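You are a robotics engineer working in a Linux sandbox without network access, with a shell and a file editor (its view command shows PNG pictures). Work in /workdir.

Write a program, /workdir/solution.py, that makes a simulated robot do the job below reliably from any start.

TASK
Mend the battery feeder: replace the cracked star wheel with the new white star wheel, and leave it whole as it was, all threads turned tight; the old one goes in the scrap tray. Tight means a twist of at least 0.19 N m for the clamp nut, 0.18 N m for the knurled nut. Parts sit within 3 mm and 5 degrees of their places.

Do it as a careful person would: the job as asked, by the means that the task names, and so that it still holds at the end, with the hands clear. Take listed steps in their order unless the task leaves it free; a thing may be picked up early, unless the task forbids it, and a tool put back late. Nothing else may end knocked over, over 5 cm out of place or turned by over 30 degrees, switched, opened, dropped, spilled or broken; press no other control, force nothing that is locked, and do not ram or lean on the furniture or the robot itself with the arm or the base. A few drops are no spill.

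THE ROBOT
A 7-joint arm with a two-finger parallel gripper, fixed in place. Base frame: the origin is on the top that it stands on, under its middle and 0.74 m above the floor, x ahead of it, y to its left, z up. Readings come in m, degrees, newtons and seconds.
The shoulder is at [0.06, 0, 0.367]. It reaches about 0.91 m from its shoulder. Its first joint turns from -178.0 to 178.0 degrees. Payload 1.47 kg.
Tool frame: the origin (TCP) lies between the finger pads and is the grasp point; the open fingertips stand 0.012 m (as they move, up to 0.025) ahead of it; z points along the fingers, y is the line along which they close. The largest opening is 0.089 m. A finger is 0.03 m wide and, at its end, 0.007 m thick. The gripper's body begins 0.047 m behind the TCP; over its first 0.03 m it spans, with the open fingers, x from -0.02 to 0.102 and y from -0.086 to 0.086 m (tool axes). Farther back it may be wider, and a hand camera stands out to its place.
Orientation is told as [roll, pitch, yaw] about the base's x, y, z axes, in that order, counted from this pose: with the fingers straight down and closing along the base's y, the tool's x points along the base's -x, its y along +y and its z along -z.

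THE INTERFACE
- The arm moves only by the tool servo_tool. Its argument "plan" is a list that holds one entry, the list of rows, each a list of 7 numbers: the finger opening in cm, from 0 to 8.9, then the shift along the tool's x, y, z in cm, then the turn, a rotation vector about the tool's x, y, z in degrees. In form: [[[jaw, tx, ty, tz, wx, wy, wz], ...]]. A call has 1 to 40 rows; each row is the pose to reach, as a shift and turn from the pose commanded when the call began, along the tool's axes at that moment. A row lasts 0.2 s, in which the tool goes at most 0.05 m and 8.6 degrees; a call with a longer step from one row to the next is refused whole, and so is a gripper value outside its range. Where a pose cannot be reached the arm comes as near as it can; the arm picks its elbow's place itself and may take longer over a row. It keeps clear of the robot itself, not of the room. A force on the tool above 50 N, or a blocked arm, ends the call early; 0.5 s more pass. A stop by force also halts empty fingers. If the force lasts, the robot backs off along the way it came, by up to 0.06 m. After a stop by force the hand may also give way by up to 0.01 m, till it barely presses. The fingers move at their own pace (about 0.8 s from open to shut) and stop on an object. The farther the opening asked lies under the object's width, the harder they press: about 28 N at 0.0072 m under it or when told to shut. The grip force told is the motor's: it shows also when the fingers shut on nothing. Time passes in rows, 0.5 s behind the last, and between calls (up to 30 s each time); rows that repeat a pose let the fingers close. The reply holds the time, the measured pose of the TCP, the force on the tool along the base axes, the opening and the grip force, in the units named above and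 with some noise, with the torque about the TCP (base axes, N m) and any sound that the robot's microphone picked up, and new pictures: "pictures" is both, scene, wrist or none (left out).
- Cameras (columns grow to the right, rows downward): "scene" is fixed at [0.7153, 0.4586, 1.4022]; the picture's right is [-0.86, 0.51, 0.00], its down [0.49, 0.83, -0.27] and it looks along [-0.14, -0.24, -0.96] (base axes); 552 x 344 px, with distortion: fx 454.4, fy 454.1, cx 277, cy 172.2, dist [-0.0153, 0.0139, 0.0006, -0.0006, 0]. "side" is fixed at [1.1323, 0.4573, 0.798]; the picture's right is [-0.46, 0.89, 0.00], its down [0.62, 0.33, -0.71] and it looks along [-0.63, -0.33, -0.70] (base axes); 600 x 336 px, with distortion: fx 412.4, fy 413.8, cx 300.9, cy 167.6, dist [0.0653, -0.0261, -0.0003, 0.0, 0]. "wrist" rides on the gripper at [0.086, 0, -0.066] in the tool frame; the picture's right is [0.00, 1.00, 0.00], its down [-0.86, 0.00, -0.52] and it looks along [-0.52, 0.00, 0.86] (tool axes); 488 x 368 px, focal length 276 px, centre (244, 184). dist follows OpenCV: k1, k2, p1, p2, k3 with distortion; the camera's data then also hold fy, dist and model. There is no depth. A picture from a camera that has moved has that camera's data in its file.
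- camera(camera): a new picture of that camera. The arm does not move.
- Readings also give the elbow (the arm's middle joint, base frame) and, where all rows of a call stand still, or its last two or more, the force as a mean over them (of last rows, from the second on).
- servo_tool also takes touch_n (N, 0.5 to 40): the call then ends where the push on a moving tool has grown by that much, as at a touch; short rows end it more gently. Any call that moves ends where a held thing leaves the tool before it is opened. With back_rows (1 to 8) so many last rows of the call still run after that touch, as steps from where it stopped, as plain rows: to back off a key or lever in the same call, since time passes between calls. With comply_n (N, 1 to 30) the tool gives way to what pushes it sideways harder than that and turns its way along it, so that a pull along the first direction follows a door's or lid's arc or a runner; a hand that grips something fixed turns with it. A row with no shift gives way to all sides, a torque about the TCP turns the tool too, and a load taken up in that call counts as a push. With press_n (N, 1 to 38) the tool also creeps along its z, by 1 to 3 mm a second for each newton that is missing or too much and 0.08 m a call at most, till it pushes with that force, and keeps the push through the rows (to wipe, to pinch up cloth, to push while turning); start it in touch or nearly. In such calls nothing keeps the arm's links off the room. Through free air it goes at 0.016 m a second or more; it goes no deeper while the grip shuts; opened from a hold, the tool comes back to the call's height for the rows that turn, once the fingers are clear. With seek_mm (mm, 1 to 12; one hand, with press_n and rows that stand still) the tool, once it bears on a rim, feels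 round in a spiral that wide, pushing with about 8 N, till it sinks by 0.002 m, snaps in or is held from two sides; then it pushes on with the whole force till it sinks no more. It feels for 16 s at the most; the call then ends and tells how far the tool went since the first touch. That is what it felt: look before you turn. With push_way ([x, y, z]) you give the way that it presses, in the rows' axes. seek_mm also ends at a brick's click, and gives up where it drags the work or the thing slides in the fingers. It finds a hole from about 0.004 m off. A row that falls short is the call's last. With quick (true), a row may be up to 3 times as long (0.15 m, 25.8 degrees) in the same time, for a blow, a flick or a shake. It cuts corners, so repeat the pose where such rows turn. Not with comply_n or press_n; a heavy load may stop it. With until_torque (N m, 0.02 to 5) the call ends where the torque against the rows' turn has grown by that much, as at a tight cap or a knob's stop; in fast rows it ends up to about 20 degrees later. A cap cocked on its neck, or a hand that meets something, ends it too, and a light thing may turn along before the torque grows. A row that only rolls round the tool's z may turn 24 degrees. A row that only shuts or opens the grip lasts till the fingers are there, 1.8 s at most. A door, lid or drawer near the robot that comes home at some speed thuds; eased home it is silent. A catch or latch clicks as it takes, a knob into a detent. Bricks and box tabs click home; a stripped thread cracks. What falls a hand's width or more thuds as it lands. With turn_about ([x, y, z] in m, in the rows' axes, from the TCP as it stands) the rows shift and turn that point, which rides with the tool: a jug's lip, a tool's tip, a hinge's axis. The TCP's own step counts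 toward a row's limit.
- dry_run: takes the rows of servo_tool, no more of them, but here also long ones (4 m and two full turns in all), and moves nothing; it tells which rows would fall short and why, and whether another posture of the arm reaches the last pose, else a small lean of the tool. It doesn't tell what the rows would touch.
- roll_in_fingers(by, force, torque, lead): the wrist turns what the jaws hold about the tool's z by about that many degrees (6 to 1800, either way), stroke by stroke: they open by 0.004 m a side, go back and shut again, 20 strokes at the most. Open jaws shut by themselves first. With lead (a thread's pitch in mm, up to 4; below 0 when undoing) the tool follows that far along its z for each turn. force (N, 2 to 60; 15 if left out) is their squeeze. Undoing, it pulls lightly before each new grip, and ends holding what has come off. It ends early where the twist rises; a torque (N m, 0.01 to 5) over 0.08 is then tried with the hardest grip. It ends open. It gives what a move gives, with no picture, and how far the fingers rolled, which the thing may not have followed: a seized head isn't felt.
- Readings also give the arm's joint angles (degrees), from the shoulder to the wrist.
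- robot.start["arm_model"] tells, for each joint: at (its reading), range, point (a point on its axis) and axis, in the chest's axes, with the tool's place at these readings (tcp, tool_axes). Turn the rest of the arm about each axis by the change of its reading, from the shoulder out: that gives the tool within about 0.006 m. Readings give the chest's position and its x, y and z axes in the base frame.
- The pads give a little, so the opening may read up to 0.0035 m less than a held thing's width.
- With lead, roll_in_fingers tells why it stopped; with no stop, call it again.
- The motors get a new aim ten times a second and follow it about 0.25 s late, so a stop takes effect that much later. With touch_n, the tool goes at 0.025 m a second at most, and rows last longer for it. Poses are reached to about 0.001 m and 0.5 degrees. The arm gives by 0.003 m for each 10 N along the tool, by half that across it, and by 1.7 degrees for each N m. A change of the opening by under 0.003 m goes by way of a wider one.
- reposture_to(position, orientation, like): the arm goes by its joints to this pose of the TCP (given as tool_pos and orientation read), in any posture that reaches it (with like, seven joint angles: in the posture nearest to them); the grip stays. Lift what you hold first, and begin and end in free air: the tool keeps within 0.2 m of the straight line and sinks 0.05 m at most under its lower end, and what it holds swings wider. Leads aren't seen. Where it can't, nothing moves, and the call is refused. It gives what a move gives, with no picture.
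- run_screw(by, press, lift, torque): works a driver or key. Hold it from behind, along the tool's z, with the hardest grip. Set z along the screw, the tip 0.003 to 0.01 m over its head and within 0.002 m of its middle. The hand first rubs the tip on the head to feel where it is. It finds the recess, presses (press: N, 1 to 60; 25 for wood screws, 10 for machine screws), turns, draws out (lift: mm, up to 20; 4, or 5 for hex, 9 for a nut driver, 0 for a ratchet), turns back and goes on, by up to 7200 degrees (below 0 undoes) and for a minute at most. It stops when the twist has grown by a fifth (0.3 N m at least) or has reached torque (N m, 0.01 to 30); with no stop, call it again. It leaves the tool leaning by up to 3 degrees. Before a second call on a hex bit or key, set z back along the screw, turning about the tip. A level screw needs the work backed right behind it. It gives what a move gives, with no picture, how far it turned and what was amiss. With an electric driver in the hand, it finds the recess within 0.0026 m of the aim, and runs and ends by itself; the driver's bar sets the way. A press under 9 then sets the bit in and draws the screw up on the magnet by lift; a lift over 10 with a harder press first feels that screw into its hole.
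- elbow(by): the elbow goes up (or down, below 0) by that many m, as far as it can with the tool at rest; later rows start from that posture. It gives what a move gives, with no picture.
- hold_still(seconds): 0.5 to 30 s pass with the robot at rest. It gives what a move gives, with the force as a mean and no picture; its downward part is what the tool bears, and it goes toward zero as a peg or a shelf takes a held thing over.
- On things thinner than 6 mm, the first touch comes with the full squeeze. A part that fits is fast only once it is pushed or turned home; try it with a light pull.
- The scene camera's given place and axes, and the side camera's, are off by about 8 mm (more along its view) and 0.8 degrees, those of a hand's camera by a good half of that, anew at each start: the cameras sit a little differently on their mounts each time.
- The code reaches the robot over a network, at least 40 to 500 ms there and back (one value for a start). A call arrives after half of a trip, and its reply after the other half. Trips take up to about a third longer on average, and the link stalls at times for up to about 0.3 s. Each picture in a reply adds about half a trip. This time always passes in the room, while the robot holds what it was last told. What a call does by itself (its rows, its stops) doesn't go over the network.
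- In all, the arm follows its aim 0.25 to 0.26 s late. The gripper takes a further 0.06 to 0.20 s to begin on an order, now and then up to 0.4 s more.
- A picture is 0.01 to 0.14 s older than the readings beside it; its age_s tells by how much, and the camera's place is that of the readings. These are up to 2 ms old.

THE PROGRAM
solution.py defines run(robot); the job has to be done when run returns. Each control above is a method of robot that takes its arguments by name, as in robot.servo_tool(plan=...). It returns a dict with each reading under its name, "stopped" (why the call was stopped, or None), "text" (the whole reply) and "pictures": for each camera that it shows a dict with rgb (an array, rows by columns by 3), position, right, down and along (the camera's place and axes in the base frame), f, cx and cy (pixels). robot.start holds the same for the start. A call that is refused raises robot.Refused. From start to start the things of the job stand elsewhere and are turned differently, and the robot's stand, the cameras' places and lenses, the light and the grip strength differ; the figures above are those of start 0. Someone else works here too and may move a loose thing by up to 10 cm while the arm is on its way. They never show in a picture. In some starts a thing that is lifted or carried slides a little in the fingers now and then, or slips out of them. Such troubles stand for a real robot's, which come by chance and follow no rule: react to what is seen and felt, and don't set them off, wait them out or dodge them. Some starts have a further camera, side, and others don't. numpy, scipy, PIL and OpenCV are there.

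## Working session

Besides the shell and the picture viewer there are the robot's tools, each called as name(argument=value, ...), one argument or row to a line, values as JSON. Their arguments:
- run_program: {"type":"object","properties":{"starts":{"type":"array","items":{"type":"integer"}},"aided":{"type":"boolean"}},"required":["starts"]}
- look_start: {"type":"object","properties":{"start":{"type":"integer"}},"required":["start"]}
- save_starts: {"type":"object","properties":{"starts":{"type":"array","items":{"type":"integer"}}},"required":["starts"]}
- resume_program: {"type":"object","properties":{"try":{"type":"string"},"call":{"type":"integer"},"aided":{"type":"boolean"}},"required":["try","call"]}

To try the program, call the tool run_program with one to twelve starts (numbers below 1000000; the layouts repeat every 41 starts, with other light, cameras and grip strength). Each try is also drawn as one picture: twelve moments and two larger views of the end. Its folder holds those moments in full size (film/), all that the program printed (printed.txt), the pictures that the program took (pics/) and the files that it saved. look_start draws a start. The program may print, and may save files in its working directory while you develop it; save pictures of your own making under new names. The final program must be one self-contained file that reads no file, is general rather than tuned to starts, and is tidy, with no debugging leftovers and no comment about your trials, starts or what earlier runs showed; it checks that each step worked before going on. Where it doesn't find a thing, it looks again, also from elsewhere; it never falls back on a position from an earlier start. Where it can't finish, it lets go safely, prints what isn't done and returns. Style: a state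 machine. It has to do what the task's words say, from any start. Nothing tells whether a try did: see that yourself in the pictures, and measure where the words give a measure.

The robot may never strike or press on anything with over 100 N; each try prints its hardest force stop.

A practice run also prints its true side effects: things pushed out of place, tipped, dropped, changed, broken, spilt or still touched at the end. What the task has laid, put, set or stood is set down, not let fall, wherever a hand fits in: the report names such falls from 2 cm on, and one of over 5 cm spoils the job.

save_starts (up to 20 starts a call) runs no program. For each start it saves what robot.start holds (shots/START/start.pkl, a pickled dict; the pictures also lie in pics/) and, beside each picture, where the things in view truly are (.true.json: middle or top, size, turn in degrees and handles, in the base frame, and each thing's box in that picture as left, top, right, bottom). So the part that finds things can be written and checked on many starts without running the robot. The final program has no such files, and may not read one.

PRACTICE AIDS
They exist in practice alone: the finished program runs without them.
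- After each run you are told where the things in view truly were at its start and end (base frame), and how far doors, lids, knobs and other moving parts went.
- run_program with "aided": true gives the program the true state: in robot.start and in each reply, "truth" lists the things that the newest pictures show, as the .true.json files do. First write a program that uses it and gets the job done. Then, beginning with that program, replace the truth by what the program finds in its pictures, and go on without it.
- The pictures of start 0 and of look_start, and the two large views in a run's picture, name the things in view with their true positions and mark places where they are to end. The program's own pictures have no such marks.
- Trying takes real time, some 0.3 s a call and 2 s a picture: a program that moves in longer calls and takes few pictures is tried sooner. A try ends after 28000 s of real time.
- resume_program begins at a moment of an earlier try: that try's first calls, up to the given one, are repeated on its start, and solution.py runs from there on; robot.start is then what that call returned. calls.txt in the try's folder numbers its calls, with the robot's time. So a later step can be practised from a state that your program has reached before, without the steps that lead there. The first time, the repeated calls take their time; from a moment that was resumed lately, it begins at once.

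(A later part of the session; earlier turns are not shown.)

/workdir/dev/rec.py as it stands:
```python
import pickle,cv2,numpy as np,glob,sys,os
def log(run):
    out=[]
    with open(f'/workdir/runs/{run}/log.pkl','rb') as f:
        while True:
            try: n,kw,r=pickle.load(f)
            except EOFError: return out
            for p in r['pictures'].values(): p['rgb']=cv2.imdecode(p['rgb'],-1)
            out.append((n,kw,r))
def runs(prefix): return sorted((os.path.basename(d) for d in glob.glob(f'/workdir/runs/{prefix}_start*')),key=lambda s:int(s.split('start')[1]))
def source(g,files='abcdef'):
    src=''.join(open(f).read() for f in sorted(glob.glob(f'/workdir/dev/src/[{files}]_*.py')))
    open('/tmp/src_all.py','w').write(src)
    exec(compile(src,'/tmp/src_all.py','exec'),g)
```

```bash
cd /workdir; cat dev/src/d_arm.py; cat dev/src/b_parts.py
```

```text
# ---------------------------------------------------------------- the arm

class Trouble(Exception):
    """A step did not work out."""


class Arm:
    """Moves the tool. Every move starts from the measured pose, so errors do not add up."""

    def __init__(self, robot):
        self.robot, self.reading = robot, robot.start
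        self.jaw = WIDEST
        self.mount = None

    @property
    def tool(self):
        turn = Rotation.from_euler("xyz", self.reading["orientation"], degrees=True)
        return pose(self.reading["tool_pos"], turn.as_rotvec(degrees=True)) @ DOWN

    @property
    def joints(self):
        return np.array(self.reading["joint angles"])

    @property
    def width(self):
        return self.reading["width"]

    @property
    def twist(self):
        return self.reading["wrist_torque"][2]

    @property
    def stopped(self):
        return self.reading["stopped"]

    def send(self, steps, **options):
        """Run rows of shift (m) and turn along the tool's axes."""
        rows = [[100 * self.jaw, *(100 * np.asarray(step[:3])), *step[3:]] for step in steps]
        self.reading = self.robot.servo_tool(plan=[np.array(rows, float).tolist()], **options)

    def move(self, goal, step=0.04, **options):
        """Go straight to a nearby pose, by rows of this length."""
        change = inverse(self.tool) @ goal
        whole = np.r_[change[:3, 3], turn_of(change)]
        count = min(39, int(max(np.linalg.norm(whole[:3]) / step, np.linalg.norm(whole[3:]) / 8)) + 1)
        self.send([whole * k / count for k in range(1, count + 1)] + [whole], **options)

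    def sweep(self, goal):
        """The poses of forearm and tool in the course of a swing to the goal."""
        return [arm_frames(joints) for joints in np.linspace(self.joints, posture(goal), 30)]

    def swing(self, goal, like=None, halvings=2):
        """Go by the joints to a pose, which also brings the elbow back up; if refused, go in stages."""
        like = posture(goal) if like is None else like
        turn = Rotation.from_matrix((goal @ DOWN)[:3, :3]).as_euler("xyz", degrees=True)
        try:
            self.reading = self.robot.reposture_to(position=goal[:3, 3].tolist(), orientation=turn.tolist(),
                                                   like=like.tolist())
        except self.robot.Refused:
            if not halvings:
                raise
            halfway = (self.joints + like) / 2
            self.swing(arm_frames(halfway)[1], halfway, halvings - 1)
            if not self.stopped:
                self.swing(goal, like, halvings - 1)

    def raise_elbow(self):
        """Bring the elbow back up if rolling the tool has swung it aside."""
        if abs(self.joints[2]) > 35:
            with suppress(self.robot.Refused):
                self.reading = self.robot.elbow(by=0.2)

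    def roll(self, angle, advance=0.0, wait=0, rate=23.5, **options):
        """Turn about the tool's axis while advancing along it, after some rows at rest."""
        count = int(abs(angle) / rate) + 1
        self.send([np.zeros(6)] * wait + [np.array([0, 0, advance, 0, 0, angle]) * k / count
                                          for k in range(1, count + 1)], **options)

    def rest(self, rows=2, **options):
        self.send([np.zeros(6)] * rows, **options)

    def set_jaw(self, opening):
        self.jaw = opening
        self.rest(1)

    def look(self):
        """A picture from the hand camera, with the arm at rest."""
        self.rest(pictures="wrist")
        view = View(self.reading["pictures"]["wrist"], self.tool, self.width)
        if self.mount is not None:
            view.set_mount(self.mount)
        return view


# ---------------------------------------------------------------- the feeder and its parts

class Thing:
    """A loose thing. Its frame lies at the middle of its foot.

    colour: bounds on its lightness, redness and blueness as against the table's;
    period: the turn after which it fits the same again (0 if it is round).
    """

    def __init__(self, name, shape, colour, period):
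        self.name, self.shape, self.colour, self.period = name, shape, np.array(colour), period
        self.radius = float(np.linalg.norm(shape[0].outline, axis=1).max())

    def yaws(self):
        """Enough turns to try when looking for its outline."""
        period = 45 if self.shape is WHEEL_SHAPE else self.period or 1
        return np.arange(0, period, np.clip(np.degrees(3 * MM / self.radius), 2.5, 6))


class Part(Thing):
    """A part of the feeder. Sizes are given in mm.

    seat: its place (x, z) on the feeder; span: its width between the fingers; tips: how far
    over its foot the fingertips go; pitch: the pitch of its thread, if it has one.
    """

    def __init__(self, name, shape, colour, period, seat, span, tips, pitch=0.0):
        super().__init__(name, shape, colour, period)
        self.span, self.tips, self.pitch = span * MM, tips * MM, pitch * MM
        self.seat = upright(seat[0] * MM, 0, seat[1] * MM)
        self.stud_top = (135 if seat[1] > 100 else 98) * MM
        self.opening = self.span + 14 * MM
        self.hull = np.array([(*point, z) for solid in shape if not solid.hole
                              for point in solid.points[::3] for z in (solid.foot, solid.top)])
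        self.middle = self.hull[:, 2].max() / 2 * UP
        self.small = self.radius < 0.05
        self.tilts = (8,) if shape is BAR_SHAPE else (0, 12, -12, 22, -22, 32, 42)    # of the hand that grips it

    def attitudes(self):
        """The ways in which it may lie after a fall, as poses with its middle at the origin."""
        most = 180 if self.pitch else 90 if self.small else 30
        spins = self.yaws()[::4 if self.pitch else 2]
        for lean in range(0, most + 1, 15):
            count = max(1, round(16 * np.sin(np.radians(lean))))
            for way, spin in product(np.arange(count) * 360 / count, spins):
                tipped = pose(turn=apply(upright(0, 0, 0, way), (0, lean, 0)))
                yield tipped @ pose(-self.middle, (0, 0, spin))

    def grip(self, yaw, tilt=0.0):
        """The tool's pose in the part's frame when it holds the part."""
        sine, cosine = np.sin(np.radians(tilt)), np.cos(np.radians(tilt))
        z = self.tips + fingertip(self.span) * cosine + 15 * MM * abs(sine)
        return upright(0, 0, 0, yaw) @ hand(10 * MM * sine, 0, z, 0, tilt)

    def pinch(self, point, yaw, tilt, slide=0.0):
        """The tool's pose with its fingertips just past a point, which lies slide off their middle."""
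        return hand(*point, yaw, tilt) @ pose((slide, 0, 4 * MM - fingertip(self.span)))


FRAME = [Solid(box(249.4, 149.4), 0, 12.5, step=3), Solid(ring(17, count=24), 12, 20, traced=False),
         Solid(box(12, 12), 20, 98, traced=False)]
FRAME += [Solid(ring(4.6, count=16), 12.5, 17.4, (x, y)) for x in (-112, 112) for y in (-62, 62)]
FRAME += [Solid(ring(radius, count=16), foot, top, (x, 0), traced=False)
          for x in (-102, 102) for radius, foot, top in ((9, 12, 115), (3, 115, 135))]

WHEEL_SHAPE = [Solid(star(64.9, 62.35, 48, 13.8), 0.3, 7.5), Solid(ring(17.6, count=48), 7.5, 22),
               Solid(box(12.6, 12.6), 0, 22, hole=True, step=1)]
NUT_SHAPE = [Solid(ring(13.95, 18, 0.63, 108), 8, 18.3), Solid(ring(7, count=24), 0, 8, traced=False)]
KNOB_SHAPE = [Solid(ring(18.6, 6, 3.7), 9.2, 21.3), Solid(ring(8, count=24), 0, 9, traced=False)]
DISC_SHAPE = [Solid(ring(21), 0.8, 9.6), Solid(ring(4.8, count=16), 0, 9.8, hole=True)]
SPACER_SHAPE = [Solid(ring(18.8), 1.2, 15.6), Solid(ring(9, count=24), 0, 15.6, hole=True)]
BAR_SHAPE = [Solid(box(235.8, 48), 0.3, 9.5, step=3)]
BAR_SHAPE += [Solid(ring(3.4, count=16), 0, 9.8, (x, 0), hole=True) for x in (-102, 102)]
BAR_BERTH = BAR_SHAPE + [Solid(box(30, 76), 0, 9.5)]    # with room for the fingers

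TRAY_FLOOR = 4 * MM
TRAY_BLOCK = [Solid(box(199, 179), 0.5, 35, step=3, plain=True)]
TRAY_SHAPE = [Solid(box(200, 180), 0, 4)]
TRAY_SHAPE += [Solid(box(*size), 0, 35, at) for side in (-1, 1)
               for size, at in (((200, 3), (0, side * 88.5)), ((3, 180), (side * 98.5, 0)))]

TAN = [(-0.9, 0.7), (-0.1, 0.2), (-0.6, -0.08)]
PALE = [(0.0, 2.0), (-0.25, 0.0), (0.03, 0.4)]
AZURE = [(-2.0, 1.0), (-2.0, -0.25), (0.35, 2.0)]
GOLD = [(-1.5, 1.0), (-0.15, 0.5), (-3.0, -0.35)]
BLACK = [(-4.0, -0.3), (-0.35, 0.1), (-0.1, 0.5)]
STEEL = [(-0.9, 2.0), (-0.35, 0.02), (-0.08, 0.5)]
RED = [(-2.5, 0.3), (0.35, 2.5), (-0.3, 0.6)]

TRAY = Thing("scrap tray", TRAY_SHAPE, RED, 180)
CRACKED = Part("cracked star wheel", WHEEL_SHAPE, TAN, 90, (0, 20), 36, 10)
WHITE = Part("white star wheel", WHEEL_SHAPE, PALE, 90, (0, 20), 36, 10)
SPACER = Part("spacer", SPACER_SHAPE, BLACK, 0, (0, 42), 38, 3)
BLUE = Part("blue star wheel", WHEEL_SHAPE, AZURE, 90, (0, 58), 36, 10)
DISC = Part("clamp disc", DISC_SHAPE, GOLD, 0, (0, 80), 42, 1.8)
KNOB = Part("clamp nut", KNOB_SHAPE, BLACK, 60, (0, 90.5), 36, 5, pitch=1.25)
BAR = Part("guard bar", BAR_SHAPE, GOLD, 180, (0, 115), 48, 1.2)
LEFT_NUT = Part("left knurled nut", NUT_SHAPE, STEEL, 20, (-102, 125), 28, 3.5, pitch=1.0)
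RIGHT_NUT = Part("right knurled nut", NUT_SHAPE, STEEL, 20, (102, 125), 28, 3.5, pitch=1.0)

TAKE_OFF = [RIGHT_NUT, LEFT_NUT, BAR, KNOB, DISC, BLUE, SPACER, CRACKED]
PUT_ON = [WHITE, SPACER, BLUE, DISC, KNOB, BAR, LEFT_NUT, RIGHT_NUT]
WHOLE_FEEDER = FRAME + [mounted(solid, part.seat) for part in TAKE_OFF for solid in part.shape
                        if not solid.hole and part in (BAR, BLUE, CRACKED)]
WHOLE_FEEDER += [Solid(ring(21, count=24), 42, 113, traced=False)]
WHOLE_FEEDER += [Solid(ring(14, count=24), 125, 144, (x, 0), traced=False) for x in (-102, 102)]


# ---------------------------------------------------------------- the robot's build

SHOULDER = np.array([0.06, 0.0, 0.367])
DOWN = np.diag([-1.0, 1.0, -1.0, 1.0])
LINKS = np.array([[0.0525, 0, 0.293], [-0.0775, 0, 0.3425], [-0.076, 0, 0.2468]])    # upper arm to TCP
WIDEST = 0.089
CAMERA = np.array([0.086, 0.0, -0.066])                                              # in the tool's frame
FOREARM = np.array([(x, y, z) for radius, z in ((30, 65), (55, 45), (72, 0), (72, -50), (72, -100), (72, -150))
                    for x, y in ring(radius, count=16)]) * MM                          # from the wrist joint
POLE = np.array([-0.09, 0.17])
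PLATE = Solid(box(282, 362), 65, 105, (0, 39))    # the robot's mounting plate, which overhangs the table
STAND = [PLATE, Solid(ring(55), 0, 280, (60, 0)), Solid(ring(45), 0, 1000, POLE / MM)]


def fingertip(width):
    """How far the fingertips stand ahead of the TCP at this opening."""
    return float(np.sqrt(0.055 ** 2 - (0.035465 - (0.0889 - width) / 2) ** 2) - 0.030039)


def finger_sections(width, side):
    """Corners of a finger's blade and of its links, in the tool's frame."""
    profiles = [[(0, 0), (8, 0), (16, 42), (0, 42)], [(0, 42), (24, 40), (55, 62), (5, 62)]]
    return [np.array([[x * MM, side * (width / 2 + out * MM), fingertip(width) - back * MM]
                      for x in (-15, 15) for out, back in profile]) for profile in profiles]


@cache
def hand_points(width):
    """Points on the underside of the fingers, the gripper's body, the camera and the wrist."""
    tip, half = fingertip(width) / MM, width / 2 / MM
    fingers = [(x, side * (half + out), tip - back) for x in (-15, -5, 5, 15) for side in (-1, 1)
               for out, back in ((1, 0), (8, 0), (13, 20), (24, 38), (34, 50), (44, 62))]
    body = [(x, y, -47) for x in range(-20, 41, 10) for y in range(-60, 61, 10)]
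    camera = [(x, y, -47) for x in range(42, 103, 10) for y in range(-24, 25, 12)]
    wrist = [(x, y, -z) for z in (100, 150, 200) for x, y in ring(60, count=24)]
    return np.array(fingers + body + camera + wrist) * MM


def hand(x, y, z, yaw, tilt=0.0):
    """The tool pointing down, its camera opposite to yaw; tilt raises the camera's side."""
    return upright(x, y, z, yaw) @ DOWN @ pose(turn=(0, tilt, 0))


def pressing(point, heading, lean, yaw):
    """The tool with its shut fingertips on a point, leaning toward a heading."""
    tool = upright(0, 0, 0, heading) @ pose(turn=(0, lean, 0)) @ hand(0, 0, 0, yaw)
    tips = apply(tool, np.c_[box(30 * MM, 14 * MM), np.full(4, fingertip(0))])
    return shifted(tool, point - tips[tips[:, 2] < tips[:, 2].min() + MM].mean(0))


def hand_yaw(tool):
    return bearing(tool[:3, 1]) - 90


def azimuth(place):
    return bearing(np.asarray(place)[:2] - SHOULDER[:2])


def wrist_angle(tool):
    """About what the last joint reads with the tool at this pose."""
    return wrap(azimuth(tool[:3, 3]) - hand_yaw(tool) - 180)


def hand_at(x, y, z, wrist):
    return hand(x, y, z, azimuth((x, y)) - 180 - wrist)


def polar(reach, swing):
    """The level place at this distance and bearing from the shoulder."""
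    return apply(upright(*SHOULDER[:2], 0, swing), (reach, 0, 0))[:2]


def arm_frames(joints):
    """The poses of the forearm's end and of the tool at these joint angles."""
    frames = [pose(SHOULDER)]
    for link, axes, angles in zip(LINKS, ("ZYZ", "Y", "ZY"), (joints[:3], joints[3], joints[4:6])):
        turn = Rotation.from_euler(axes, angles, degrees=True).as_rotvec(degrees=True)
        frames.append(frames[-1] @ pose(turn=turn) @ pose(link))
    return frames[2], frames[3] @ upright(0, 0, 0, joints[6] + 180)


def posture(tool):
    """The joint angles that come nearest to this pose with the elbow straight up."""
    upper, fore = np.linalg.norm(LINKS[:2], axis=1)
    slants = np.arctan2(LINKS[:2, 0], LINKS[:2, 2])
    along = tool[:3, 2]
    flange = tool[:3, 3] - LINKS[2, 2] * along - SHOULDER
    hinge = np.array([-flange[1], flange[0], 0])
    for _ in range(4):
        offset = np.cross(hinge, along)
        offset /= np.linalg.norm(offset)
        wrist = flange - LINKS[2, 0] * offset
        level, span = np.hypot(*wrist[:2]), np.linalg.norm(wrist)
        bend = np.arccos(np.clip((span ** 2 - upper ** 2 - fore ** 2) / (2 * upper * fore), -1, 1))
        lift = np.arctan2(level, wrist[2]) - np.arctan2(fore * np.sin(bend), upper + fore * np.cos(bend))
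        pitch = lift + bend - slants[1]
        normal = np.array([-wrist[1], wrist[0], 0]) / level
        forearm = np.r_[np.sin(pitch) * wrist[:2] / level, np.cos(pitch)]
        hinge = np.cross(forearm, along)
        hinge = np.copysign(1, hinge @ normal) * hinge + 0.04 * normal
        hinge /= np.linalg.norm(hinge)

    def angle(start, end, axis):
        return np.arctan2(np.cross(start, end) @ axis, start @ end)

    return np.degrees([np.arctan2(wrist[1], wrist[0]), lift - slants[0], 0, pitch - lift + slants[0],
                       angle(normal, hinge, forearm), angle(forearm, along, hinge),
                       angle(-offset, tool[:3, 0], along)])
```

```bash
cd /workdir; sed -n 333,512p dev/src/f_job.py
```

```text
                if feeder is not None:
                    return feeder
        raise Trouble("the feeder is not to be seen")

    def circle(self, centre, z, aside):
        """Views of a place from four sides; aside sets the hand off so that it shifts as it turns."""
        arm, views = self.arm, []
        across = upright(0, 0, 0, azimuth(centre))[:2, 1]
        for wrist in sorted((-135, -45, 45, 135), reverse=arm.joints[6] > 0):
            x, y = centre - np.sign(wrist) * aside * across
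            goal = hand_at(x, y, z, wrist)
            if aside:
                self.travel(goal, WIDEST)
            elif views:
                arm.roll(wrist - wrist_angle(arm.tool))
                self.check()
            else:
                self.go(goal)
            views.append(arm.look())
        return views

    def vantages(self, centre, heights=(0.24, 0.33), level=0.0, part=None):
        """Poses from which the hand camera overlooks a place, or a part there, the handiest first."""
        maps, poses = self.bench.maps(), []
        for wrist, z in product((-150, -90, -30, 30, 90, 150), heights):
            place = centre + (0.45 * (z - level) - 0.05) * hand_at(*centre, z, wrist)[:2, 0] - SHOULDER[:2]
            reach = np.linalg.norm(place)
            tool = hand_at(*(SHOULDER[:2] + place * np.clip(reach, 0.3, 0.72 - 0.35 * z) / reach), z, wrist)
            sight = apply(inverse(tool), (*centre, level)) - CAMERA
            off = np.hypot(np.degrees(np.arctan2(-sight[0], sight[2])) - 25,
                           np.degrees(np.arctan2(sight[1], np.hypot(sight[0], sight[2]))))
            screened = self.bench.screened(part, np.r_[centre, level], apply(tool, CAMERA)) if part else 0
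            fresh = all(wrist != other for _, other, _ in poses)
            if fresh and screened < 0.7 and self.bench.effort(tool, WIDEST, maps) < 2:
                poses.append((off + 80 * screened + abs(wrist - wrist_angle(self.arm.tool)) / 15, wrist, tool))
        return [tool for _, _, tool in sorted(poses, key=lambda option: option[0])]

    def views_from(self, tools):
        for tool in tools:
            self.travel(tool, WIDEST)
            yield self.arm.look()

    def overviews(self, last):
        """Yield views of a place from three sides, then views of all the table, each with its centre."""
        areas = self.bench.to_base(np.array(list(product((0.25, 0, -0.25), (-0.08, 0.2)))))
        areas = sorted(areas, key=lambda centre: np.linalg.norm(centre - last))
        for centre, looks in [(last, 3)] + [(centre, 2) for centre in areas]:
            for view in self.views_from(self.vantages(centre)[:looks]):
                yield view, centre

    def find_tray(self):
        bench = self.bench
        for view, centre in self.overviews(bench.places.get(TRAY, bench.feeder)[:2, 3]):
            place = bench.spot(view, TRAY, centre, 0.25)
            if place is not None:
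                bench.note(TRAY, place)
                return
        raise Trouble("the scrap tray is not to be seen")

    def examine(self, part, point):
        """The part's pose if close views from three sides show it near this point, else None."""
        heights = point[2] + 0.7 * part.radius + np.array([0.09, 0.15, 0.21])
        views = list(self.views_from(self.vantages(point[:2], heights, point[2], part)[:3]))
        return self.bench.locate(views, part, point) if len(views) > 1 else None

    def leads(self, part):
        """Yield the points where a lost part may be, the likeliest first."""
        bench = self.bench
        last = bench.places.get(part, bench.feeder @ part.seat)
        middle, seat = apply(last, part.middle), bench.feeder @ part.seat
        bench.places[part] = upright(*middle[:2], 0, yaw_of(last))
        if gap(last, seat) < 0.02:
            yield apply(seat, part.middle)
        below = np.r_[middle[:2], bench.read(bench.heights(part), middle) + part.middle[2]]
        if middle[2] < 0.04:
            yield below
        for count, (view, centre) in enumerate(self.overviews(middle[:2]), 1):
            yield from bench.suspects(view, part, centre)
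            if count == 3:
                yield below

    def find(self, part):
        """Look closely wherever the part may be, and record how it lies."""
        bench, tried = self.bench, []
        for point in self.leads(part):
            if any(np.linalg.norm(point - other) < part.radius + 5 * MM for other in tried):
                continue
            tried.append(point)
            place = self.examine(part, point)
            if place is None:
                continue
            if bench.at_seat(part, place) and not part.pitch:
                bench.fitted.add(part)
                place = bench.feeder @ part.seat
            elif bench.on_table(place):
                place = upright(*place[:2, 3], 0, yaw_of(place))
            bench.note(part, place)
            if part is CRACKED:
                self.scrapped &= bench.in_tray(place)
            return
        self.attempts[part] += self.MOST_ATTEMPTS // 2
        raise Trouble(f"the {part.name} is not to be seen")

    # ------------------------------------------------------------ states

    def survey(self):
        """Find the feeder, calibrate the hand camera on it and map the table."""
        arm = self.arm
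        rough = self.rough_feeder()
        high = self.circle(rough[:2, 3], 0.33, 0.07)
        sightings = [trace for trace in (sight_feeder(view, rough, 0.06) for view in high) if trace]
        if len(sightings) < 2:
            raise Trouble("the hand camera does not make the feeder out")
        arm.mount, feeder, _ = calibrate(sightings, rough)
        self.go(hand_at(*feeder[:2, 3], 0.33, wrist_angle(arm.tool)))
        views = high + self.circle(feeder[:2, 3], 0.2, 0.0)
        for view in views:
            view.set_mount(arm.mount)
        sightings = [trace for trace in (sight_feeder(view, feeder, 0) for view in views) if trace]
        arm.mount, feeder, miss = calibrate(sightings, feeder)
        if len(sightings) < 6 or miss > 0.7:
            raise Trouble("the views of the feeder do not agree")
        for view in views:
            view.set_mount(arm.mount)
        bench = Bench(feeder, high)
        for thing in (TRAY, WHITE):
            seen = (bench.spot(view, thing, feeder[:2, 3], 0.45) for view in high)
            place = next((place for place in seen if place is not None), None)
            if place is None:
                self.lost.add(thing)
            else:
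                bench.note(thing, place)
        bench.map_fixtures()
        for part in (BLUE, BAR, DISC, KNOB, SPACER, RIGHT_NUT, LEFT_NUT):
            bench.choose_spot(part)
        self.bench = bench
        return State.CHOOSE

    def choose(self):
        """Pick the next step from where the parts are.

        A part that has gone astray comes first; if that fails, it is put off till the feeder is stripped.
        A toppled nut waits for its turn, when the table is emptier.
        """
        bench = self.bench
        stripping = CRACKED in bench.fitted
        if not stripping:
            self.put_off.clear()
        if self.lost - self.put_off:
            return State.SEARCH
        loose = [part for part in [CRACKED] * (not self.scrapped) + PUT_ON if part not in bench.fitted | self.put_off]
        astray = [part for part in loose if not bench.on_table(bench.places[part])]
        queue = [part for part in astray if not bench.can_wait(part)]
        queue += [part for part in TAKE_OFF if part in bench.fitted] if stripping else loose
        if not queue:
            return State.INSPECT
        self.part = part = queue[0]
        if part is CRACKED:
            self.find_tray()
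            self.target = "tray"
        else:
            self.target = "table" if stripping or part in astray else "seat"
        if part.pitch and bench.on_stud(part, bench.places[part]):
            return State.UNSCREW
        return State.RETRIEVE if part in astray else State.PICK_UP

    def search(self):
        thing = next(iter(self.lost - self.put_off))
        if thing is TRAY:
            self.find_tray()
        else:
            self.part = thing
            self.find(thing)
        self.lost.remove(thing)
        return State.CHOOSE

    def unscrew(self):
        """Turn a nut off its stud, stroke by stroke, till a light pull lifts it."""
        part, arm, bench = self.part, self.arm, self.bench
        rise = max(0.0, bench.places[part][2, 3] - part.seat[2, 3])
```

```bash
cd /workdir; cat dev/src/z_debug.py; cat dev/build.sh; cat dev/final.sh; cat dev/slips.py; cat dev/calls.py; ls; ls runs 2>/dev/null | tail -5; ls dev
```

```text
# ---- development recorder
import pickle as _pickle, traceback as _tb, builtins as _b
_T = open('trace.txt', 'w')
_N = [0, 0.0]; _S = ['']; _TW = []
def _t(*a):
    _b.print(f'[{_N[0]} {_N[1]:.0f}s]', *a, file=_T); _T.flush()
def print(*a):
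    _t('PRINT', *a)
    if 'dropped' not in a[0] and ('left the fingers' not in a[0] or 'DROP_MOST' not in globals()): _b.print(f'[{_N[0]}]', a[0][:110])
def _fmt(P):
    return None if P is None else f"{np.round(P[:3,3]*1000,1).tolist()} y{yaw_of(P):.1f} l{lean_of(P):.1f}"
class _Recorder:
    def __init__(s, robot):
        s._r = robot; s.start = robot.start; s.Refused = robot.Refused; s._f = open('log.pkl', 'wb'); s._put('start', {}, robot.start)
    def _put(s, name, kw, r):
        r = dict(r); _N[1] = r.get('time', _N[1])
        r['pictures'] = {k: {**p, 'rgb': cv2.imencode('.png', np.asarray(p['rgb']))[1]} for k, p in (r.get('pictures') or {}).items()}
        _pickle.dump((name, kw, r), s._f); s._f.flush()
        if _S[0] == 'tighten': _TW.append(r['wrist_torque'][2])
        if 'sound' in r.get('text', '') or 'thud' in r.get('text', ''): _t('  sound:', [l for l in r['text'].split('\n') if 'sound' in l or 'thud' in l])
        if r.get('stopped') and 'changed by as much' not in r['stopped']: _t('  stop:', r['stopped'][:60], r['tool_pos'], r['contact_force'], r['wrist_torque'][2])
    def __getattr__(s, name):
        f = getattr(s._r, name)
        def call(**kw):
            r = f(**kw); _N[0] += 1; s._put(name, kw, r); return r
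        return call
def _wrap(cls, name, show):
    f = getattr(cls, name)
    def g(self, *a, **k):
        r = f(self, *a, **k); _t('  ' + name, show(self, a, r)); return r
    setattr(cls, name, g)
_last = [0]
_fit = fit
def fit(*a, **k):
    r = _fit(*a, **k); _last[0] = max(_last[0], r[1]); return r
def _sup():
    s = _last[0]; _last[0] = 0; return f'sup {s:.2f}'
_wrap(Bench, 'spot', lambda s, a, r: f"{a[1].name} {_fmt(r)} {_sup()}")
_wrap(Bench, 'locate', lambda s, a, r: f"{a[1].name} near {np.round(a[2]*1000).tolist()} {_fmt(r)} feeder frame {_fmt(None if r is None else inverse(s.feeder) @ r)} {_sup()}")
_wrap(Job, 'plan_turn', lambda s, a, r: _fmt(None if r is None else s.bench.places[s.part] @ r))
_wrap(Job, 'plan_drag', lambda s, a, r: f'{_fmt(inverse(s.bench.feeder) @ r[0])} way {np.round(r[1] @ s.bench.feeder[:3,:3] * 1000)}')
_wrap(Bench, 'seated', lambda s, a, r: f"{a[1].name} {_fmt(None if r is None else inverse(s.feeder @ a[1].seat) @ r)} {_sup()}")
_wrap(Bench, 'held', lambda s, a, r: f"{a[1].name} {_fmt(None if r is None else inverse(a[2]) @ r)} in hand {_fmt(r)} {_sup()}")
_wrap(Bench, 'feeder_in', lambda s, a, r: f"{_fmt(inverse(s.feeder) @ r)} {_sup()}")
_wrap(Job, 'feel_down', lambda s, a, r: f"foot {s.foot()*1000:.1f} aim {a[0]*1000:.1f} F {s.arm.reading['contact_force']}")
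_wrap(Job, 'resists_pull', lambda s, a, r: f"{r}")
def _state(name):
    f = getattr(Job, name)
    def g(self):
        if _TW: _t('  twists', _TW, 'grip', self.arm.reading['finger_force']); _TW.clear()
        _S[0] = name
        if name != 'choose': _t(name.upper(), self.part.name if self.part else '', getattr(self, 'target', ''))
        try: _snapshot(self, name)
        except Exception as e: _t('snapshot failed', e)
        return f(self)
    setattr(Job, name, g)
for _s in State:
    if _s is not State.DONE: _state(_s.name.lower())
_run = run
def run(robot):
    try: _run(_Recorder(robot))
    except Exception:
        _t(_tb.format_exc()); raise

_THINGS = {t.name: t for t in TAKE_OFF + [WHITE, TRAY]}
def _snapshot(job, name):
    import zlib
    nm = lambda t: None if t is None else t.name
    b = job.bench
    d = dict(state=name, call=_N[0], part=nm(job.part), target=job.target, in_hand=job.in_hand, stud=job.stud, lost=[t.name for t in job.lost],
             scrapped=job.scrapped, mount=job.arm.mount, jaw=job.arm.jaw)
    if b is not None:
        d.update(feeder=b.feeder, places={t.name: p for t, p in b.places.items()}, spots={t.name: p for t, p in b.spots.items()},
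                 fitted=[t.name for t in b.fitted], tint=b.table_tint, maps=zlib.compress(_pickle.dumps((b.table, b.fixtures))))
    with open('states.pkl', 'ab') as f: _pickle.dump(d, f)


_give_up = Job.give_up
def _gu(self):
    for name in self.robot.start['pictures']: self.robot.camera(camera=name)
    return _give_up(self)
Job.give_up = _gu

def _restore(job, d):
    import zlib
    T = _THINGS
    B = Bench.__new__(Bench); B.feeder = d['feeder']; B.table_tint = d['tint']; B.local = level_grid((0, 0), B.HALF * B.CELL, B.CELL)
    B.places = {T[n]: p for n, p in d['places'].items()}; B.spots = {T[n]: p for n, p in d['spots'].items()}; B.fitted = {T[n] for n in d['fitted']}
    B.snags = []; B.table, B.fixtures = _pickle.loads(zlib.decompress(d['maps']))
    job.bench = B; job.part = T.get(d['part']); job.target = d['target']; job.in_hand = d['in_hand']; job.stud = d['stud']
    job.lost = {T[n] for n in d['lost']}; job.scrapped = d['scrapped']; job.arm.mount = d['mount']; job.arm.jaw = d['jaw']
    return State[d['state'].upper()]
cd /workdir; cat dev/src/[a-g]_*.py dev/src/z_debug.py > solution.py; python3 -m pyflakes solution.py 2>/dev/null; python3 -c "import ast;ast.parse(open('solution.py').read())"
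cd /workdir; cat dev/src/[a-g]_*.py > solution.py; python3 dev/lint.py
import sys,re,glob; sys.path.insert(0,'/workdir/dev')
from rec import *
for f in sorted(glob.glob('/workdir/runs/0*/trace.txt')):
    run=f.split('/')[-2]
    if int(run[:3])<int(sys.argv[1]): continue
    t=open(f).read()
    if 'DROPPED' in t: continue
    for m in re.finditer(r'\[(\d+) \d+s\] PRINT Trouble: the (.*) has left the fingers',t):
        i=int(m.group(1)); L=log(run)
        j=i
        while not (L[j][2]['width']>0.02 and L[j][2]['finger_force']>5): j-=1
        k=j
        while L[k][2]['width']>0.02 and L[k][2]['finger_force']>5: k-=1
        print(run,m.group(2),'call',i,L[j+1][0],'grip t',L[k+1][2]['time'],L[k+1][2]['tool_pos'],'-> t',L[j+1][2]['time'],L[j+1][2]['tool_pos'],str(L[j+1][2]['stopped'])[:70])
import sys; sys.path.insert(0,'/workdir/dev')
from rec import *
L=log(sys.argv[1])
for i in range(int(sys.argv[2]),min(len(L),int(sys.argv[3])+1)):
    n,kw,r=L[i]
    if 'plan' not in kw: print(i,n,kw); continue
    p=kw['plan'][0]
    extra=[l for l in r['text'].split('\n') if ':' not in l or l.split(':')[0] not in ('time','tool_pos','orientation','contact_force','wrist_torque','width','finger_force','joint angles','elbow','chest position','chest axes','mean force',"joints allow a turn about the tool's z of")]
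    print(i,len(p),np.round(p[-1],1).tolist(),r['time'],r['tool_pos'],r['orientation'],r['contact_force'],r['width'],[round(j) for j in r['joint angles']],round(r['elbow'][2],2),' '.join(extra)[:110])
dev
pics
runs
shots
solution.py
start0
trace.txt
v
036_start1024
036_start984
036_start989
036_start993
036_start997
base.py
build.sh
calls.py
ed.py
evalbench.py
evalcal.py
evaldrag.py
evalheld.py
evalloc.py
evalloc2.py
evalmap.py
evalmove.py
evalplan.py
evalplan2.py
evalseat.py
evalstray.py
evalsurvey.py
evaltray.py
evalturn.py
final.sh
final_035.py
final_036.py
fit2.py
fit3.py
fit4.py
fitdims.py
geo.py
layouts.py
lint.py
locdata.py
mkdrop.py
mkresume.py
model.py
mont.py
moves.py
posture.py
presses.py
pulls.py
rec.py
showheld.py
showlog.py
showmap.py
slips.py
src
src_032
starts.py
straydata.py
tr.sh
traydata.py
twists.py
two.sh
```

```bash
cd /workdir; ls runs/036_start1005 runs/036_start1005/pics | head -60; sed -n 120,150p runs/036_start1005/calls.txt | cut -c1-220; cat runs/036_start1005/printed.txt; python3 dev/slips.py 0 2>&1 | tail -40
```

```text
runs/036_start1005:
calls.txt
film
film.png
pics
printed.txt
solution.py

runs/036_start1005/pics:
000_scene.json
000_scene.png
000_side.json
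000_side.png
000_wrist.json
000_wrist.png
003_wrist.json
003_wrist.png
006_wrist.json
006_wrist.png
009_wrist.json
009_wrist.png
011_wrist.json
011_wrist.png
015_wrist.json
015_wrist.png
018_wrist.json
018_wrist.png
021_wrist.json
021_wrist.png
023_wrist.json
023_wrist.png
028_wrist.json
028_wrist.png
071_wrist.json
071_wrist.png
078_wrist.json
078_wrist.png
082_wrist.json
082_wrist.png
121_wrist.json
121_wrist.png
127_wrist.json
127_wrist.png
131_wrist.json
131_wrist.png
143_wrist.json
143_wrist.png
145_wrist.json
145_wrist.png
148_wrist.json
148_wrist.png
150_wrist.json
150_wrist.png
153_wrist.json
153_wrist.png
155_wrist.json
155_wrist.png
157_wrist.json
157_wrist.png
159_wrist.json
120 324.4 s servo_tool
121 328.3 s reposture_to
122 329.7 s servo_tool
123 332.2 s reposture_to
124 334.4 s servo_tool
125 337.1 s reposture_to
126 338.6 s servo_tool
127 340.4 s servo_tool
128 342.4 s reposture_to
129 343.8 s servo_tool
130 345.3 s servo_tool
131 347.0 s servo_tool
132 349.4 s reposture_to
133 350.9 s servo_tool
134 352.3 s servo_tool
135 354.1 s servo_tool
136 357.1 s reposture_to
137 359.2 s servo_tool
138 360.7 s servo_tool
139 363.4 s reposture_to
140 365.0 s servo_tool
141 368.9 s reposture_to
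142 370.4 s servo_tool
143 377.8 s reposture_to
144 379.3 s servo_tool
145 381.0 s servo_tool
146 384.6 s reposture_to
147 386.1 s servo_tool
148 387.5 s servo_tool
149 389.5 s servo_tool
150 391.9 s reposture_to
Trouble: the guard bar has left the fingers.
Trouble: the guard bar is not to be seen.
Trouble: the guard bar is not to be seen.
Not done: the white star wheel is not in place; the spacer is not in place; the blue star wheel is not in place; the clamp disc is not in place; the clamp nut is not in place; the guard bar is not in place; the left knurled nut is not in place; the right knurled nut is not in place.
015_start35 guard bar call 373 servo_tool grip t 781.3 [0.0539, 0.578, 0.0263] -> t 785.0 [0.0538, 0.5779, 0.1794] stopped in row 5: the held thing left the tool; the commanded pose is 
017_start20 guard bar call 376 servo_tool grip t 702.7 [0.4467, 0.2713, 0.0265] -> t 706.0 [0.4467, 0.2721, 0.1804] stopped in row 5: the held thing left the tool; the commanded pose is 
017_start20 right knurled nut call 461 reposture_to grip t 855.9 [0.3304, 0.001, 0.0282] -> t 861.1 [0.3445, 0.0534, 0.185] the held thing left the tool; the commanded pose is now the measured o
018_start10 blue star wheel call 288 servo_tool grip t 649.8 [0.7142, 0.2361, 0.0346] -> t 651.5 [0.7142, 0.2362, 0.0545] None
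018_start38 right knurled nut call 51 reposture_to grip t 120.5 [0.1181, 0.5159, 0.16] -> t 131.3 [-0.0334, 0.5417, 0.2091] the held thing left the tool; the commanded pose is now the measured o
018_start7 clamp disc call 317 servo_tool grip t 641.8 [0.6628, 0.0899, 0.0254] -> t 643.9 [0.6618, 0.0896, 0.0445] stopped in row 3: the held thing left the tool; the commanded pose is 
024_start70 white star wheel call 237 servo_tool grip t 473.1 [0.0502, 0.355, 0.0343] -> t 475.4 [0.0494, 0.3551, 0.0588] stopped in row 7: the held thing left the tool; the commanded pose is 
024_start70 blue star wheel call 301 servo_tool grip t 575.9 [0.3307, 0.4805, 0.0341] -> t 579.8 [0.3312, 0.4813, 0.1522] stopped in row 4: the held thing left the tool; the commanded pose is 
030_start2 clamp disc call 162 reposture_to grip t 347.6 [0.5505, 0.28, 0.1054] -> t 351.6 [0.5466, 0.1421, 0.1408] None
032_start100 blue star wheel call 286 servo_tool grip t 626.6 [0.3685, 0.3802, 0.0347] -> t 628.9 [0.3687, 0.3803, 0.0599] None
032_start82 guard bar call 108 reposture_to grip t 237.6 [0.4981, 0.1294, 0.1408] -> t 241.6 [0.4954, 0.2718, 0.1783] None
032_start88 guard bar call 111 servo_tool grip t 236.0 [0.1905, 0.5865, 0.1411] -> t 246.7 [0.0782, 0.6716, 0.0362] stopped in row 12: the held thing left the tool; the commanded pose is
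032_start95 clamp disc call 300 servo_tool grip t 575.0 [0.3692, 0.4993, 0.0258] -> t 579.2 [0.3698, 0.4993, 0.1408] stopped in row 4: the held thing left the tool; the commanded pose is 
032_start98 guard bar call 382 servo_tool grip t 792.1 [0.1249, 0.6492, 0.0252] -> t 796.6 [0.1248, 0.6503, 0.1792] stopped in row 5: the held thing left the tool; the commanded pose is 
033_start118 cracked star wheel call 220 servo_tool grip t 428.1 [0.3325, -0.4475, 0.0574] -> t 430.6 [0.3323, -0.4476, 0.0915] stopped in row 10: the force on the tool changed by as much as was ask
033_start95 spacer call 201 reposture_to grip t 406.0 [0.19, 0.5163, 0.0698] -> t 411.8 [0.0185, 0.4285, 0.1759] None
033_start95 white star wheel call 247 servo_tool grip t 484.5 [0.0757, 0.3181, 0.0335] -> t 488.5 [0.0751, 0.3174, 0.1956] stopped in row 5: the held thing left the tool; the commanded pose is 
```

```bash
cd /workdir; sh dev/build.sh; cat dev/rec.py; cat dev/model.py; cat dev/evalplan.py; cat dev/evalplan2.py; cat dev/src/x_drop.py; cat dev/mkdrop.py
```

```text
import pickle,cv2,numpy as np,glob,sys,os
def log(run):
    out=[]
    with open(f'/workdir/runs/{run}/log.pkl','rb') as f:
        while True:
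            try: n,kw,r=pickle.load(f)
            except EOFError: return out
            for p in r['pictures'].values(): p['rgb']=cv2.imdecode(p['rgb'],-1)
            out.append((n,kw,r))
def runs(prefix): return sorted((os.path.basename(d) for d in glob.glob(f'/workdir/runs/{prefix}_start*')),key=lambda s:int(s.split('start')[1]))
def source(g,files='abcdef'):
    src=''.join(open(f).read() for f in sorted(glob.glob(f'/workdir/dev/src/[{files}]_*.py')))
    open('/tmp/src_all.py','w').write(src)
    exec(compile(src,'/tmp/src_all.py','exec'),g)
# an ideal bench for each true layout
import sys,time,pickle; sys.path.insert(0,'/workdir/dev')
import rec; rec.source(globals())
from layouts import layout
def job_for(s):
    T=layout(s); b=T['guard bar']; F=upright(*b['centre'][:2],0,b['yaw'])
    if apply(inverse(F),T['scrap tray']['centre'])[0]>0: F=F@upright(0,0,0,180)
    B=Bench.__new__(Bench); B.feeder=F; B.local=level_grid((0,0),B.HALF*B.CELL,B.CELL)
    x,y=B.local[...,0],B.local[...,1]
    B.table=(y>-0.22)&(y<0.48)&~((abs(x)<0.19)&(y>0.14)); B.places={p:F@p.seat for p in TAKE_OFF}; B.fitted=set(TAKE_OFF); B.spots={}; B.snags=[]
    B.places[TRAY]=upright(*T['scrap tray']['centre'][:2],0,b['yaw']); B.places[WHITE]=upright(*T['white']['centre'][:2],0,T['white']['yaw'])
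    B.seen=np.ones(B.table.shape,bool); B.fixtures=np.zeros(B.table.shape,np.float32); B.map_fixtures()
    st=pickle.load(open(f'/workdir/shots/{s}/start.pkl','rb'))
    J=Job(type('R',(),{'start':st})); J.bench=B
    for part in (BLUE, BAR, DISC, KNOB, SPACER, RIGHT_NUT, LEFT_NUT): B.choose_spot(part)
    return J,B
# offline check of the planner on the survey logs / true layouts
import sys,time,pickle,zlib; sys.path.insert(0,'dev')
import rec; rec.source(globals())
from layouts import layout
for s in range(int(sys.argv[1]),40,2):
    T=layout(s); b=T['guard bar']; F=upright(*b['centre'][:2],0,b['yaw'])
    if apply(inverse(F),T['scrap tray']['centre'])[0]>0: F=F@upright(0,0,0,180)
    B=Bench.__new__(Bench); B.feeder=F; B.local=level_grid((0,0),B.HALF*B.CELL,B.CELL)
    x,y=B.local[...,0],B.local[...,1]
    B.table=(y>-0.22)&(y<0.48)&~((abs(x)<0.19)&(y>0.14)); B.places={p:F@p.seat for p in TAKE_OFF}; B.fitted=set(TAKE_OFF); B.spots={}; B.snags=[]
    B.places[TRAY]=upright(*T['scrap tray']['centre'][:2],0,b['yaw']); B.places[WHITE]=upright(*T['white']['centre'][:2],0,T['white']['yaw'])
    B.seen=np.ones(B.table.shape,bool); B.fixtures=np.zeros(B.table.shape,np.float32); B.map_fixtures()
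    st=pickle.load(open(f'/workdir/shots/{s}/start.pkl','rb'))
    J=Job(type('R',(),{'start':st})); J.bench=B; t0=time.time()
    for part in (BLUE, BAR, DISC, KNOB, SPACER, RIGHT_NUT, LEFT_NUT): B.choose_spot(part)
    out=[]
    for part,target in [(p,'tray' if p is CRACKED else 'table') for p in TAKE_OFF]+[(p,'seat') for p in PUT_ON]:
        J.part,J.target=part,target
        g=J.plan_grip(); tilt=np.degrees(np.arcsin(g[2,0]))
        e0=B.effort(B.places[part]@g,part.opening,B.maps(part))
        pl,e=J.easiest(J.destinations(J.target),inverse(g),B.maps(part)); B.places[part]=pl
        if (abs(tilt)>1 and part is not BAR) or J.target!=target or max(e,e0)>2: out.append(f'{part.name[:7]}>{J.target} t{tilt:.0f} e{e0:.1f}/{e:.1f}')
    print(s,round(time.time()-t0,1),out)
# plan the whole job on the real maps of earlier runs; then move parts at random
import sys; sys.path.insert(0,'/workdir/dev')
from locdata import *
runs=[r for p in sys.argv[3:] for r in rec.runs(p) if os.path.exists(f'/workdir/runs/{r}/log.pkl')][int(sys.argv[1])::2]
for run in runs:
    rng=np.random.default_rng(1)
    s=[s for s in states(run) if 'feeder' in s][0]; B,_=bench_at(run,s['call']); L=rec.log(run)
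    B.fixtures=np.maximum(np.where(np.isclose(B.fixtures,0.11),0,B.fixtures),B.relief([(STAND,np.eye(4))])).astype(np.float32)
    if WHITE not in B.places or TRAY not in B.places: print('skip',run); continue
    J=Job(type('R',(),{'start':L[s['call']][2]})); J.bench=B; B.spots={}
    for part in (BLUE, BAR, DISC, KNOB, SPACER, RIGHT_NUT, LEFT_NUT): B.choose_spot(part)
    out=[]; ways=[round(gap(p,B.feeder@q.seat)*1000) for q,p in B.spots.items()]
    for part,target in [(p,'tray' if p is CRACKED else 'table') for p in TAKE_OFF]+[(p,'seat') for p in PUT_ON]:
        J.part=part
        if target=='seat' and part is not WHITE:
            home=B.places[part]; solid=B.grown(np.maximum(B.relief(B.things(part)),B.barred()),0.003); n=0; spots=dict(B.spots)
            for k in range(200):
                if n>=int(sys.argv[2]): break
                a=rng.uniform(0,2*np.pi); P=shifted(home,rng.uniform(0.05,0.085)*np.array([np.cos(a),np.sin(a),0])); body=apply(P,part.hull)
                if B.read(solid,body).max()>0 or not (B.read(B.table,body)|PLATE.covers(body[:,:2],0.03)).all(): continue
                B.places[part]=P; J.target='seat'; B.spots[part]=P; n+=1
                try:
                    g=J.plan_grip()
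                    if g is None: J.plan_drag(); o='DRAG'
                    else: o='ok' if J.target=='seat' and B.effort(P@g,part.opening,B.maps(part))<2 and abs(g[2,0])<0.23 else 'hard' if J.target=='seat' else 'via'
                except Trouble: o='FAIL'
                print('move',o,part.name.replace(' ','_'),run)
            B.places[part]=home; B.spots=spots
        J.target=target
        g=J.plan_grip(); tilt=np.degrees(np.arcsin(g[2,0]))
        e0=B.effort(B.places[part]@g,part.opening,B.maps(part))
        pl,e=J.easiest(J.destinations(J.target),inverse(g),B.maps(part)); B.places[part]=pl
        if target=='seat': B.fitted.add(part); B.spots.pop(part,None)
        else: B.fitted.discard(part)
        if (abs(tilt)>1 and part is not BAR) or J.target!=target or max(e,e0)>2 or B.turned_round(part,pl): out.append(f'{part.name[:7]}>{J.target} t{tilt:.0f} e{e0:.1f}/{e:.1f} {"TURNED" if B.turned_round(part,pl) else ""}')
    print('plan',run,ways,out,flush=True)


# ---- practice: let a part fall soon after it is lifted
_D = dict(rng=None, wait=None, job=None, todo=None, busy=False)
def _arm_drop(job):
    if _D['rng'] is None:
        p = job.robot.start['tool_pos']; _D['rng'] = rng = np.random.default_rng(int(abs(p[0] * 1e4 + p[1] * 1e6)) + DROP_SEED)
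        names, targets = DROP_PLAN.get(tuple(np.round(p, 3).tolist()), DROP_PLAN.get(None))
        every = [(q.name, False) for q in TAKE_OFF if 'table' in targets] + [(q.name, True) for q in PUT_ON if 'seat' in targets]
        every = [e for e in every if names == 'all' or e[0] in names]
        _D['todo'] = {every[k] for k in rng.permutation(len(every))[:DROP_MOST]}
    key = job.part.name, job.target == 'seat'
    if key in _D['todo']:
        _D['todo'].remove(key); _D['job'] = job; _D['wait'] = _D['rng'].uniform(0.3, 7)
def _fall(arm, way):
    job = _D['job']; _D['wait'] = None
    rows = [[0, *(100 * way), 0, 0, 0]] + [[100 * (job.part.span + 0.004), *(100 * way * i), 0, 0, 0] for i in (2, 3)]
    arm.reading = arm.robot.servo_tool(plan=[np.array(rows + [rows[-1]] * 6, float).tolist()]); arm.rest(10)
    _t('DROPPED', job.part.name, 'at', _fmt(inverse(job.bench.feeder) @ arm.tool))
_move, _swing = Arm.move, Arm.swing
def _due(arm, goal, speed):
    if _D['wait'] is None or _D['job'].in_hand is None: _D['wait'] = None; return None
    way = goal[:3, 3] - arm.tool[:3, 3]; n = np.linalg.norm(way); takes = n / speed + 1.2
    if _D['wait'] > takes: _D['wait'] -= takes; return None
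    return _D['wait'] / takes, inverse(arm.tool)[:3, :3] @ way / max(n, 1e-6) * min(speed * 0.2, 0.012, n / 6)
def _mv(self, goal, step=0.04, **o):
    due = _due(self, goal, 0.02 if o else step / 0.25)
    if due is None or goal[2, 3] < self.tool[2, 3] - 0.01: return _move(self, goal, step, **o)
    _move(self, shifted(self.tool, 0.8 * due[0] * (goal[:3, 3] - self.tool[:3, 3])), step, **o); _fall(self, due[1])
def _sw(self, goal, like=None, halvings=2):
    due = _due(self, goal, 0.1)
    if due is None: return _swing(self, goal, like, halvings)
    _D['wait'] = None; mid = self.joints + 0.85 * due[0] * (posture(goal) - self.joints)
    _swing(self, arm_frames(mid)[1], mid); _fall(self, due[1])
Arm.move, Arm.swing = _mv, _sw
_lift, _put = Job.lift_clear, Job.put_down
def _lc(self): _arm_drop(self); return _lift(self)
def _pd(self): _arm_drop(self); return _put(self)
Job.lift_clear, Job.put_down = _lc, _pd
_search = Job.search
def _se(self):
    r = _search(self)
    if self.part in self.bench.places:
        _t('  TRUTH', [(t['centre'], t.get('tilt')) for t in self.arm.reading.get('truth', []) if 'centre' in t and np.linalg.norm(apply(self.bench.places[self.part], self.part.middle) - t['centre']) < 0.025])
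    return r
Job.search = _se
_choose = Job.choose
def _ch(self):
    if DROP_STOP == 1 and self.scrapped and not self.lost: return State.DONE
    return _choose(self)
Job.choose = _ch
# usage: mkdrop.py most stop seed start:part,part:target ...
import sys,pickle,os,numpy as np
N={'rn':'right knurled nut','ln':'left knurled nut','bar':'guard bar','knob':'clamp nut','disc':'clamp disc','blue':'blue star wheel','sp':'spacer','cr':'cracked star wheel','wh':'white star wheel'}
plan={}
for a in sys.argv[4:]:
    s,p,t=a.split(':')
    key=None if s=='*' else tuple(np.round(pickle.load(open(f'/workdir/shots/{s}/start.pkl','rb'))['tool_pos'],3).tolist())
    assert key not in plan,a
    plan[key]=('all' if p=='all' else [N[q] for q in p.split(',')],t)
os.system('sh /workdir/dev/build.sh')
open('/workdir/solution.py','a').write(f'\nDROP_PLAN={plan!r}\nDROP_MOST={sys.argv[1]}\nDROP_STOP={sys.argv[2]}\nDROP_SEED={sys.argv[3]}\n'+open('/workdir/dev/src/x_drop.py').read())
```

run_program(
  starts=[993,1005,1015],
)

```text
start 993: the program ran to its end; ended at 1103 s after 525 calls; force stops 0; side effects: none; picture: runs/037_start993/film.png
truly, at the start (base frame, m): star wheel middle [0.053, 0.387, 0.011], turned -15.0 degrees; star wheel middle [0.191, 0.587, 0.069], turned -135.0 degrees; clamp disc middle [0.191, 0.587, 0.085], turned -135.0 degrees; guard bar middle [0.191, 0.587, 0.12], turned -135.0 degrees; knurled nut middle [0.263, 0.659, 0.134], turned -135.0 degrees; knurled nut middle [0.119, 0.515, 0.134], turned -135.0 degrees; cracked star wheel middle [0.191, 0.587, 0.031], turned -135.0 degrees; scrap tray top [0.452, 0.736, 0.004], turned -135.0 degrees; leaflet middle [0.385, 0.298, 0.133], turned -146.0 degrees
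truly, at the end (base frame, m): star wheel middle [0.191, 0.587, 0.031], turned -45.0 degrees; star wheel middle [0.191, 0.587, 0.069], turned -135.0 degrees; clamp disc middle [0.19, 0.587, 0.085], turned -138.0 degrees; guard bar middle [0.191, 0.588, 0.12], turned -135.0 degrees; knurled nut middle [0.263, 0.659, 0.134], turned 157.0 degrees; knurled nut middle [0.119, 0.515, 0.134], turned -37.0 degrees; cracked star wheel middle [0.453, 0.728, 0.015], turned -165.0 degrees; scrap tray top [0.452, 0.736, 0.004], turned -135.0 degrees; leaflet middle [0.385, 0.298, 0.133], turned -146.0 degrees; scrap tray middle [0.452, 0.736, 0.018], turned -135.0 degrees
[266] Trouble: the spacer has left the fingers.
[390] The clamp nut is tightened to 0.33 N m.
[467] The left knurled nut is tightened to 0.31 N m.
[518] The right knurled nut is tightened to 0.33 N m.
[525] The feeder is mended and the cracked star wheel is in the scrap tray.

start 1005: the program ran to its end; ended at 1271 s after 530 calls; force stops 0; side effects: none; picture: runs/037_start1005/film.png
truly, at the start (base frame, m): star wheel middle [0.274, 0.022, 0.011], turned -134.0 degrees; star wheel middle [0.55, 0.13, 0.069], turned 180.0 degrees; clamp disc middle [0.55, 0.13, 0.085], turned 180.0 degrees; guard bar middle [0.55, 0.13, 0.12], turned 180.0 degrees; knurled nut middle [0.652, 0.13, 0.134], turned 180.0 degrees; knurled nut middle [0.448, 0.13, 0.134], turned 180.0 degrees; cracked star wheel middle [0.55, 0.13, 0.031], turned 180.0 degrees; scrap tray top [0.84, 0.05, 0.004], turned 180.0 degrees; leaflet middle [0.609, -0.156, 0.133], turned 179.0 degrees
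truly, at the end (base frame, m): star wheel middle [0.55, 0.13, 0.031], turned -90.0 degrees; star wheel middle [0.55, 0.13, 0.069], turned -180.0 degrees; clamp disc middle [0.551, 0.13, 0.085], turned 180.0 degrees; guard bar middle [0.55, 0.13, 0.12], turned 180.0 degrees; knurled nut middle [0.652, 0.13, 0.134], turned 70.0 degrees; knurled nut middle [0.448, 0.13, 0.134], turned 104.0 degrees; cracked star wheel middle [0.842, 0.048, 0.015], turned -75.0 degrees; scrap tray top [0.84, 0.05, 0.004], turned 180.0 degrees; leaflet middle [0.609, -0.156, 0.133], turned 179.0 degrees; scrap tray middle [0.84, 0.05, 0.018], turned 180.0 degrees
[222] Trouble: the cracked star wheel has left the fingers.
[306] Trouble: the fingers did not get the blue star wheel.
[398] The clamp nut is tightened to 0.30 N m.
[470] The left knurled nut is tightened to 0.30 N m.
[523] The right knurled nut is tightened to 0.37 N m.
[530] The feeder is mended and the cracked star wheel is in the scrap tray.

start 1015: the program ran to its end; ended at 952 s after 513 calls; force stops 0; side effects: none; picture: runs/037_start1015/film.png
truly, at the start (base frame, m): star wheel middle [0.082, 0.356, 0.011], turned -124.0 degrees; star wheel middle [0.261, 0.516, 0.069], turned -135.0 degrees; clamp disc middle [0.261, 0.516, 0.085], turned -135.0 degrees; guard bar middle [0.261, 0.516, 0.12], turned -135.0 degrees; knurled nut middle [0.334, 0.588, 0.134], turned -135.0 degrees; knurled nut middle [0.189, 0.444, 0.134], turned -135.0 degrees; cracked star wheel middle [0.261, 0.516, 0.031], turned -135.0 degrees; scrap tray top [0.523, 0.665, 0.004], turned -135.0 degrees; leaflet middle [0.475, 0.235, 0.133], turned -130.0 degrees
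truly, at the end (base frame, m): star wheel middle [0.262, 0.516, 0.031], turned -134.0 degrees; star wheel middle [0.262, 0.516, 0.069], turned -135.0 degrees; clamp disc middle [0.262, 0.516, 0.085], turned -130.0 degrees; guard bar middle [0.262, 0.516, 0.12], turned -135.0 degrees; clamp nut middle [0.261, 0.516, 0.102], turned 166.0 degrees; knurled nut middle [0.334, 0.588, 0.134], turned 143.0 degrees; knurled nut middle [0.189, 0.444, 0.134], turned 146.0 degrees; cracked star wheel middle [0.525, 0.665, 0.015], turned -18.0 degrees; scrap tray top [0.523, 0.665, 0.004], turned -135.0 degrees; scrap tray middle [0.523, 0.665, 0.018], turned -135.0 degrees; leaflet middle [0.475, 0.235, 0.133], turned -130.0 degrees
[372] The clamp nut is tightened to 0.30 N m.
[449] The left knurled nut is tightened to 0.36 N m.
[506] The right knurled nut is tightened to 0.35 N m.
[513] The feeder is mended and the cracked star wheel is in the scrap tray.
```

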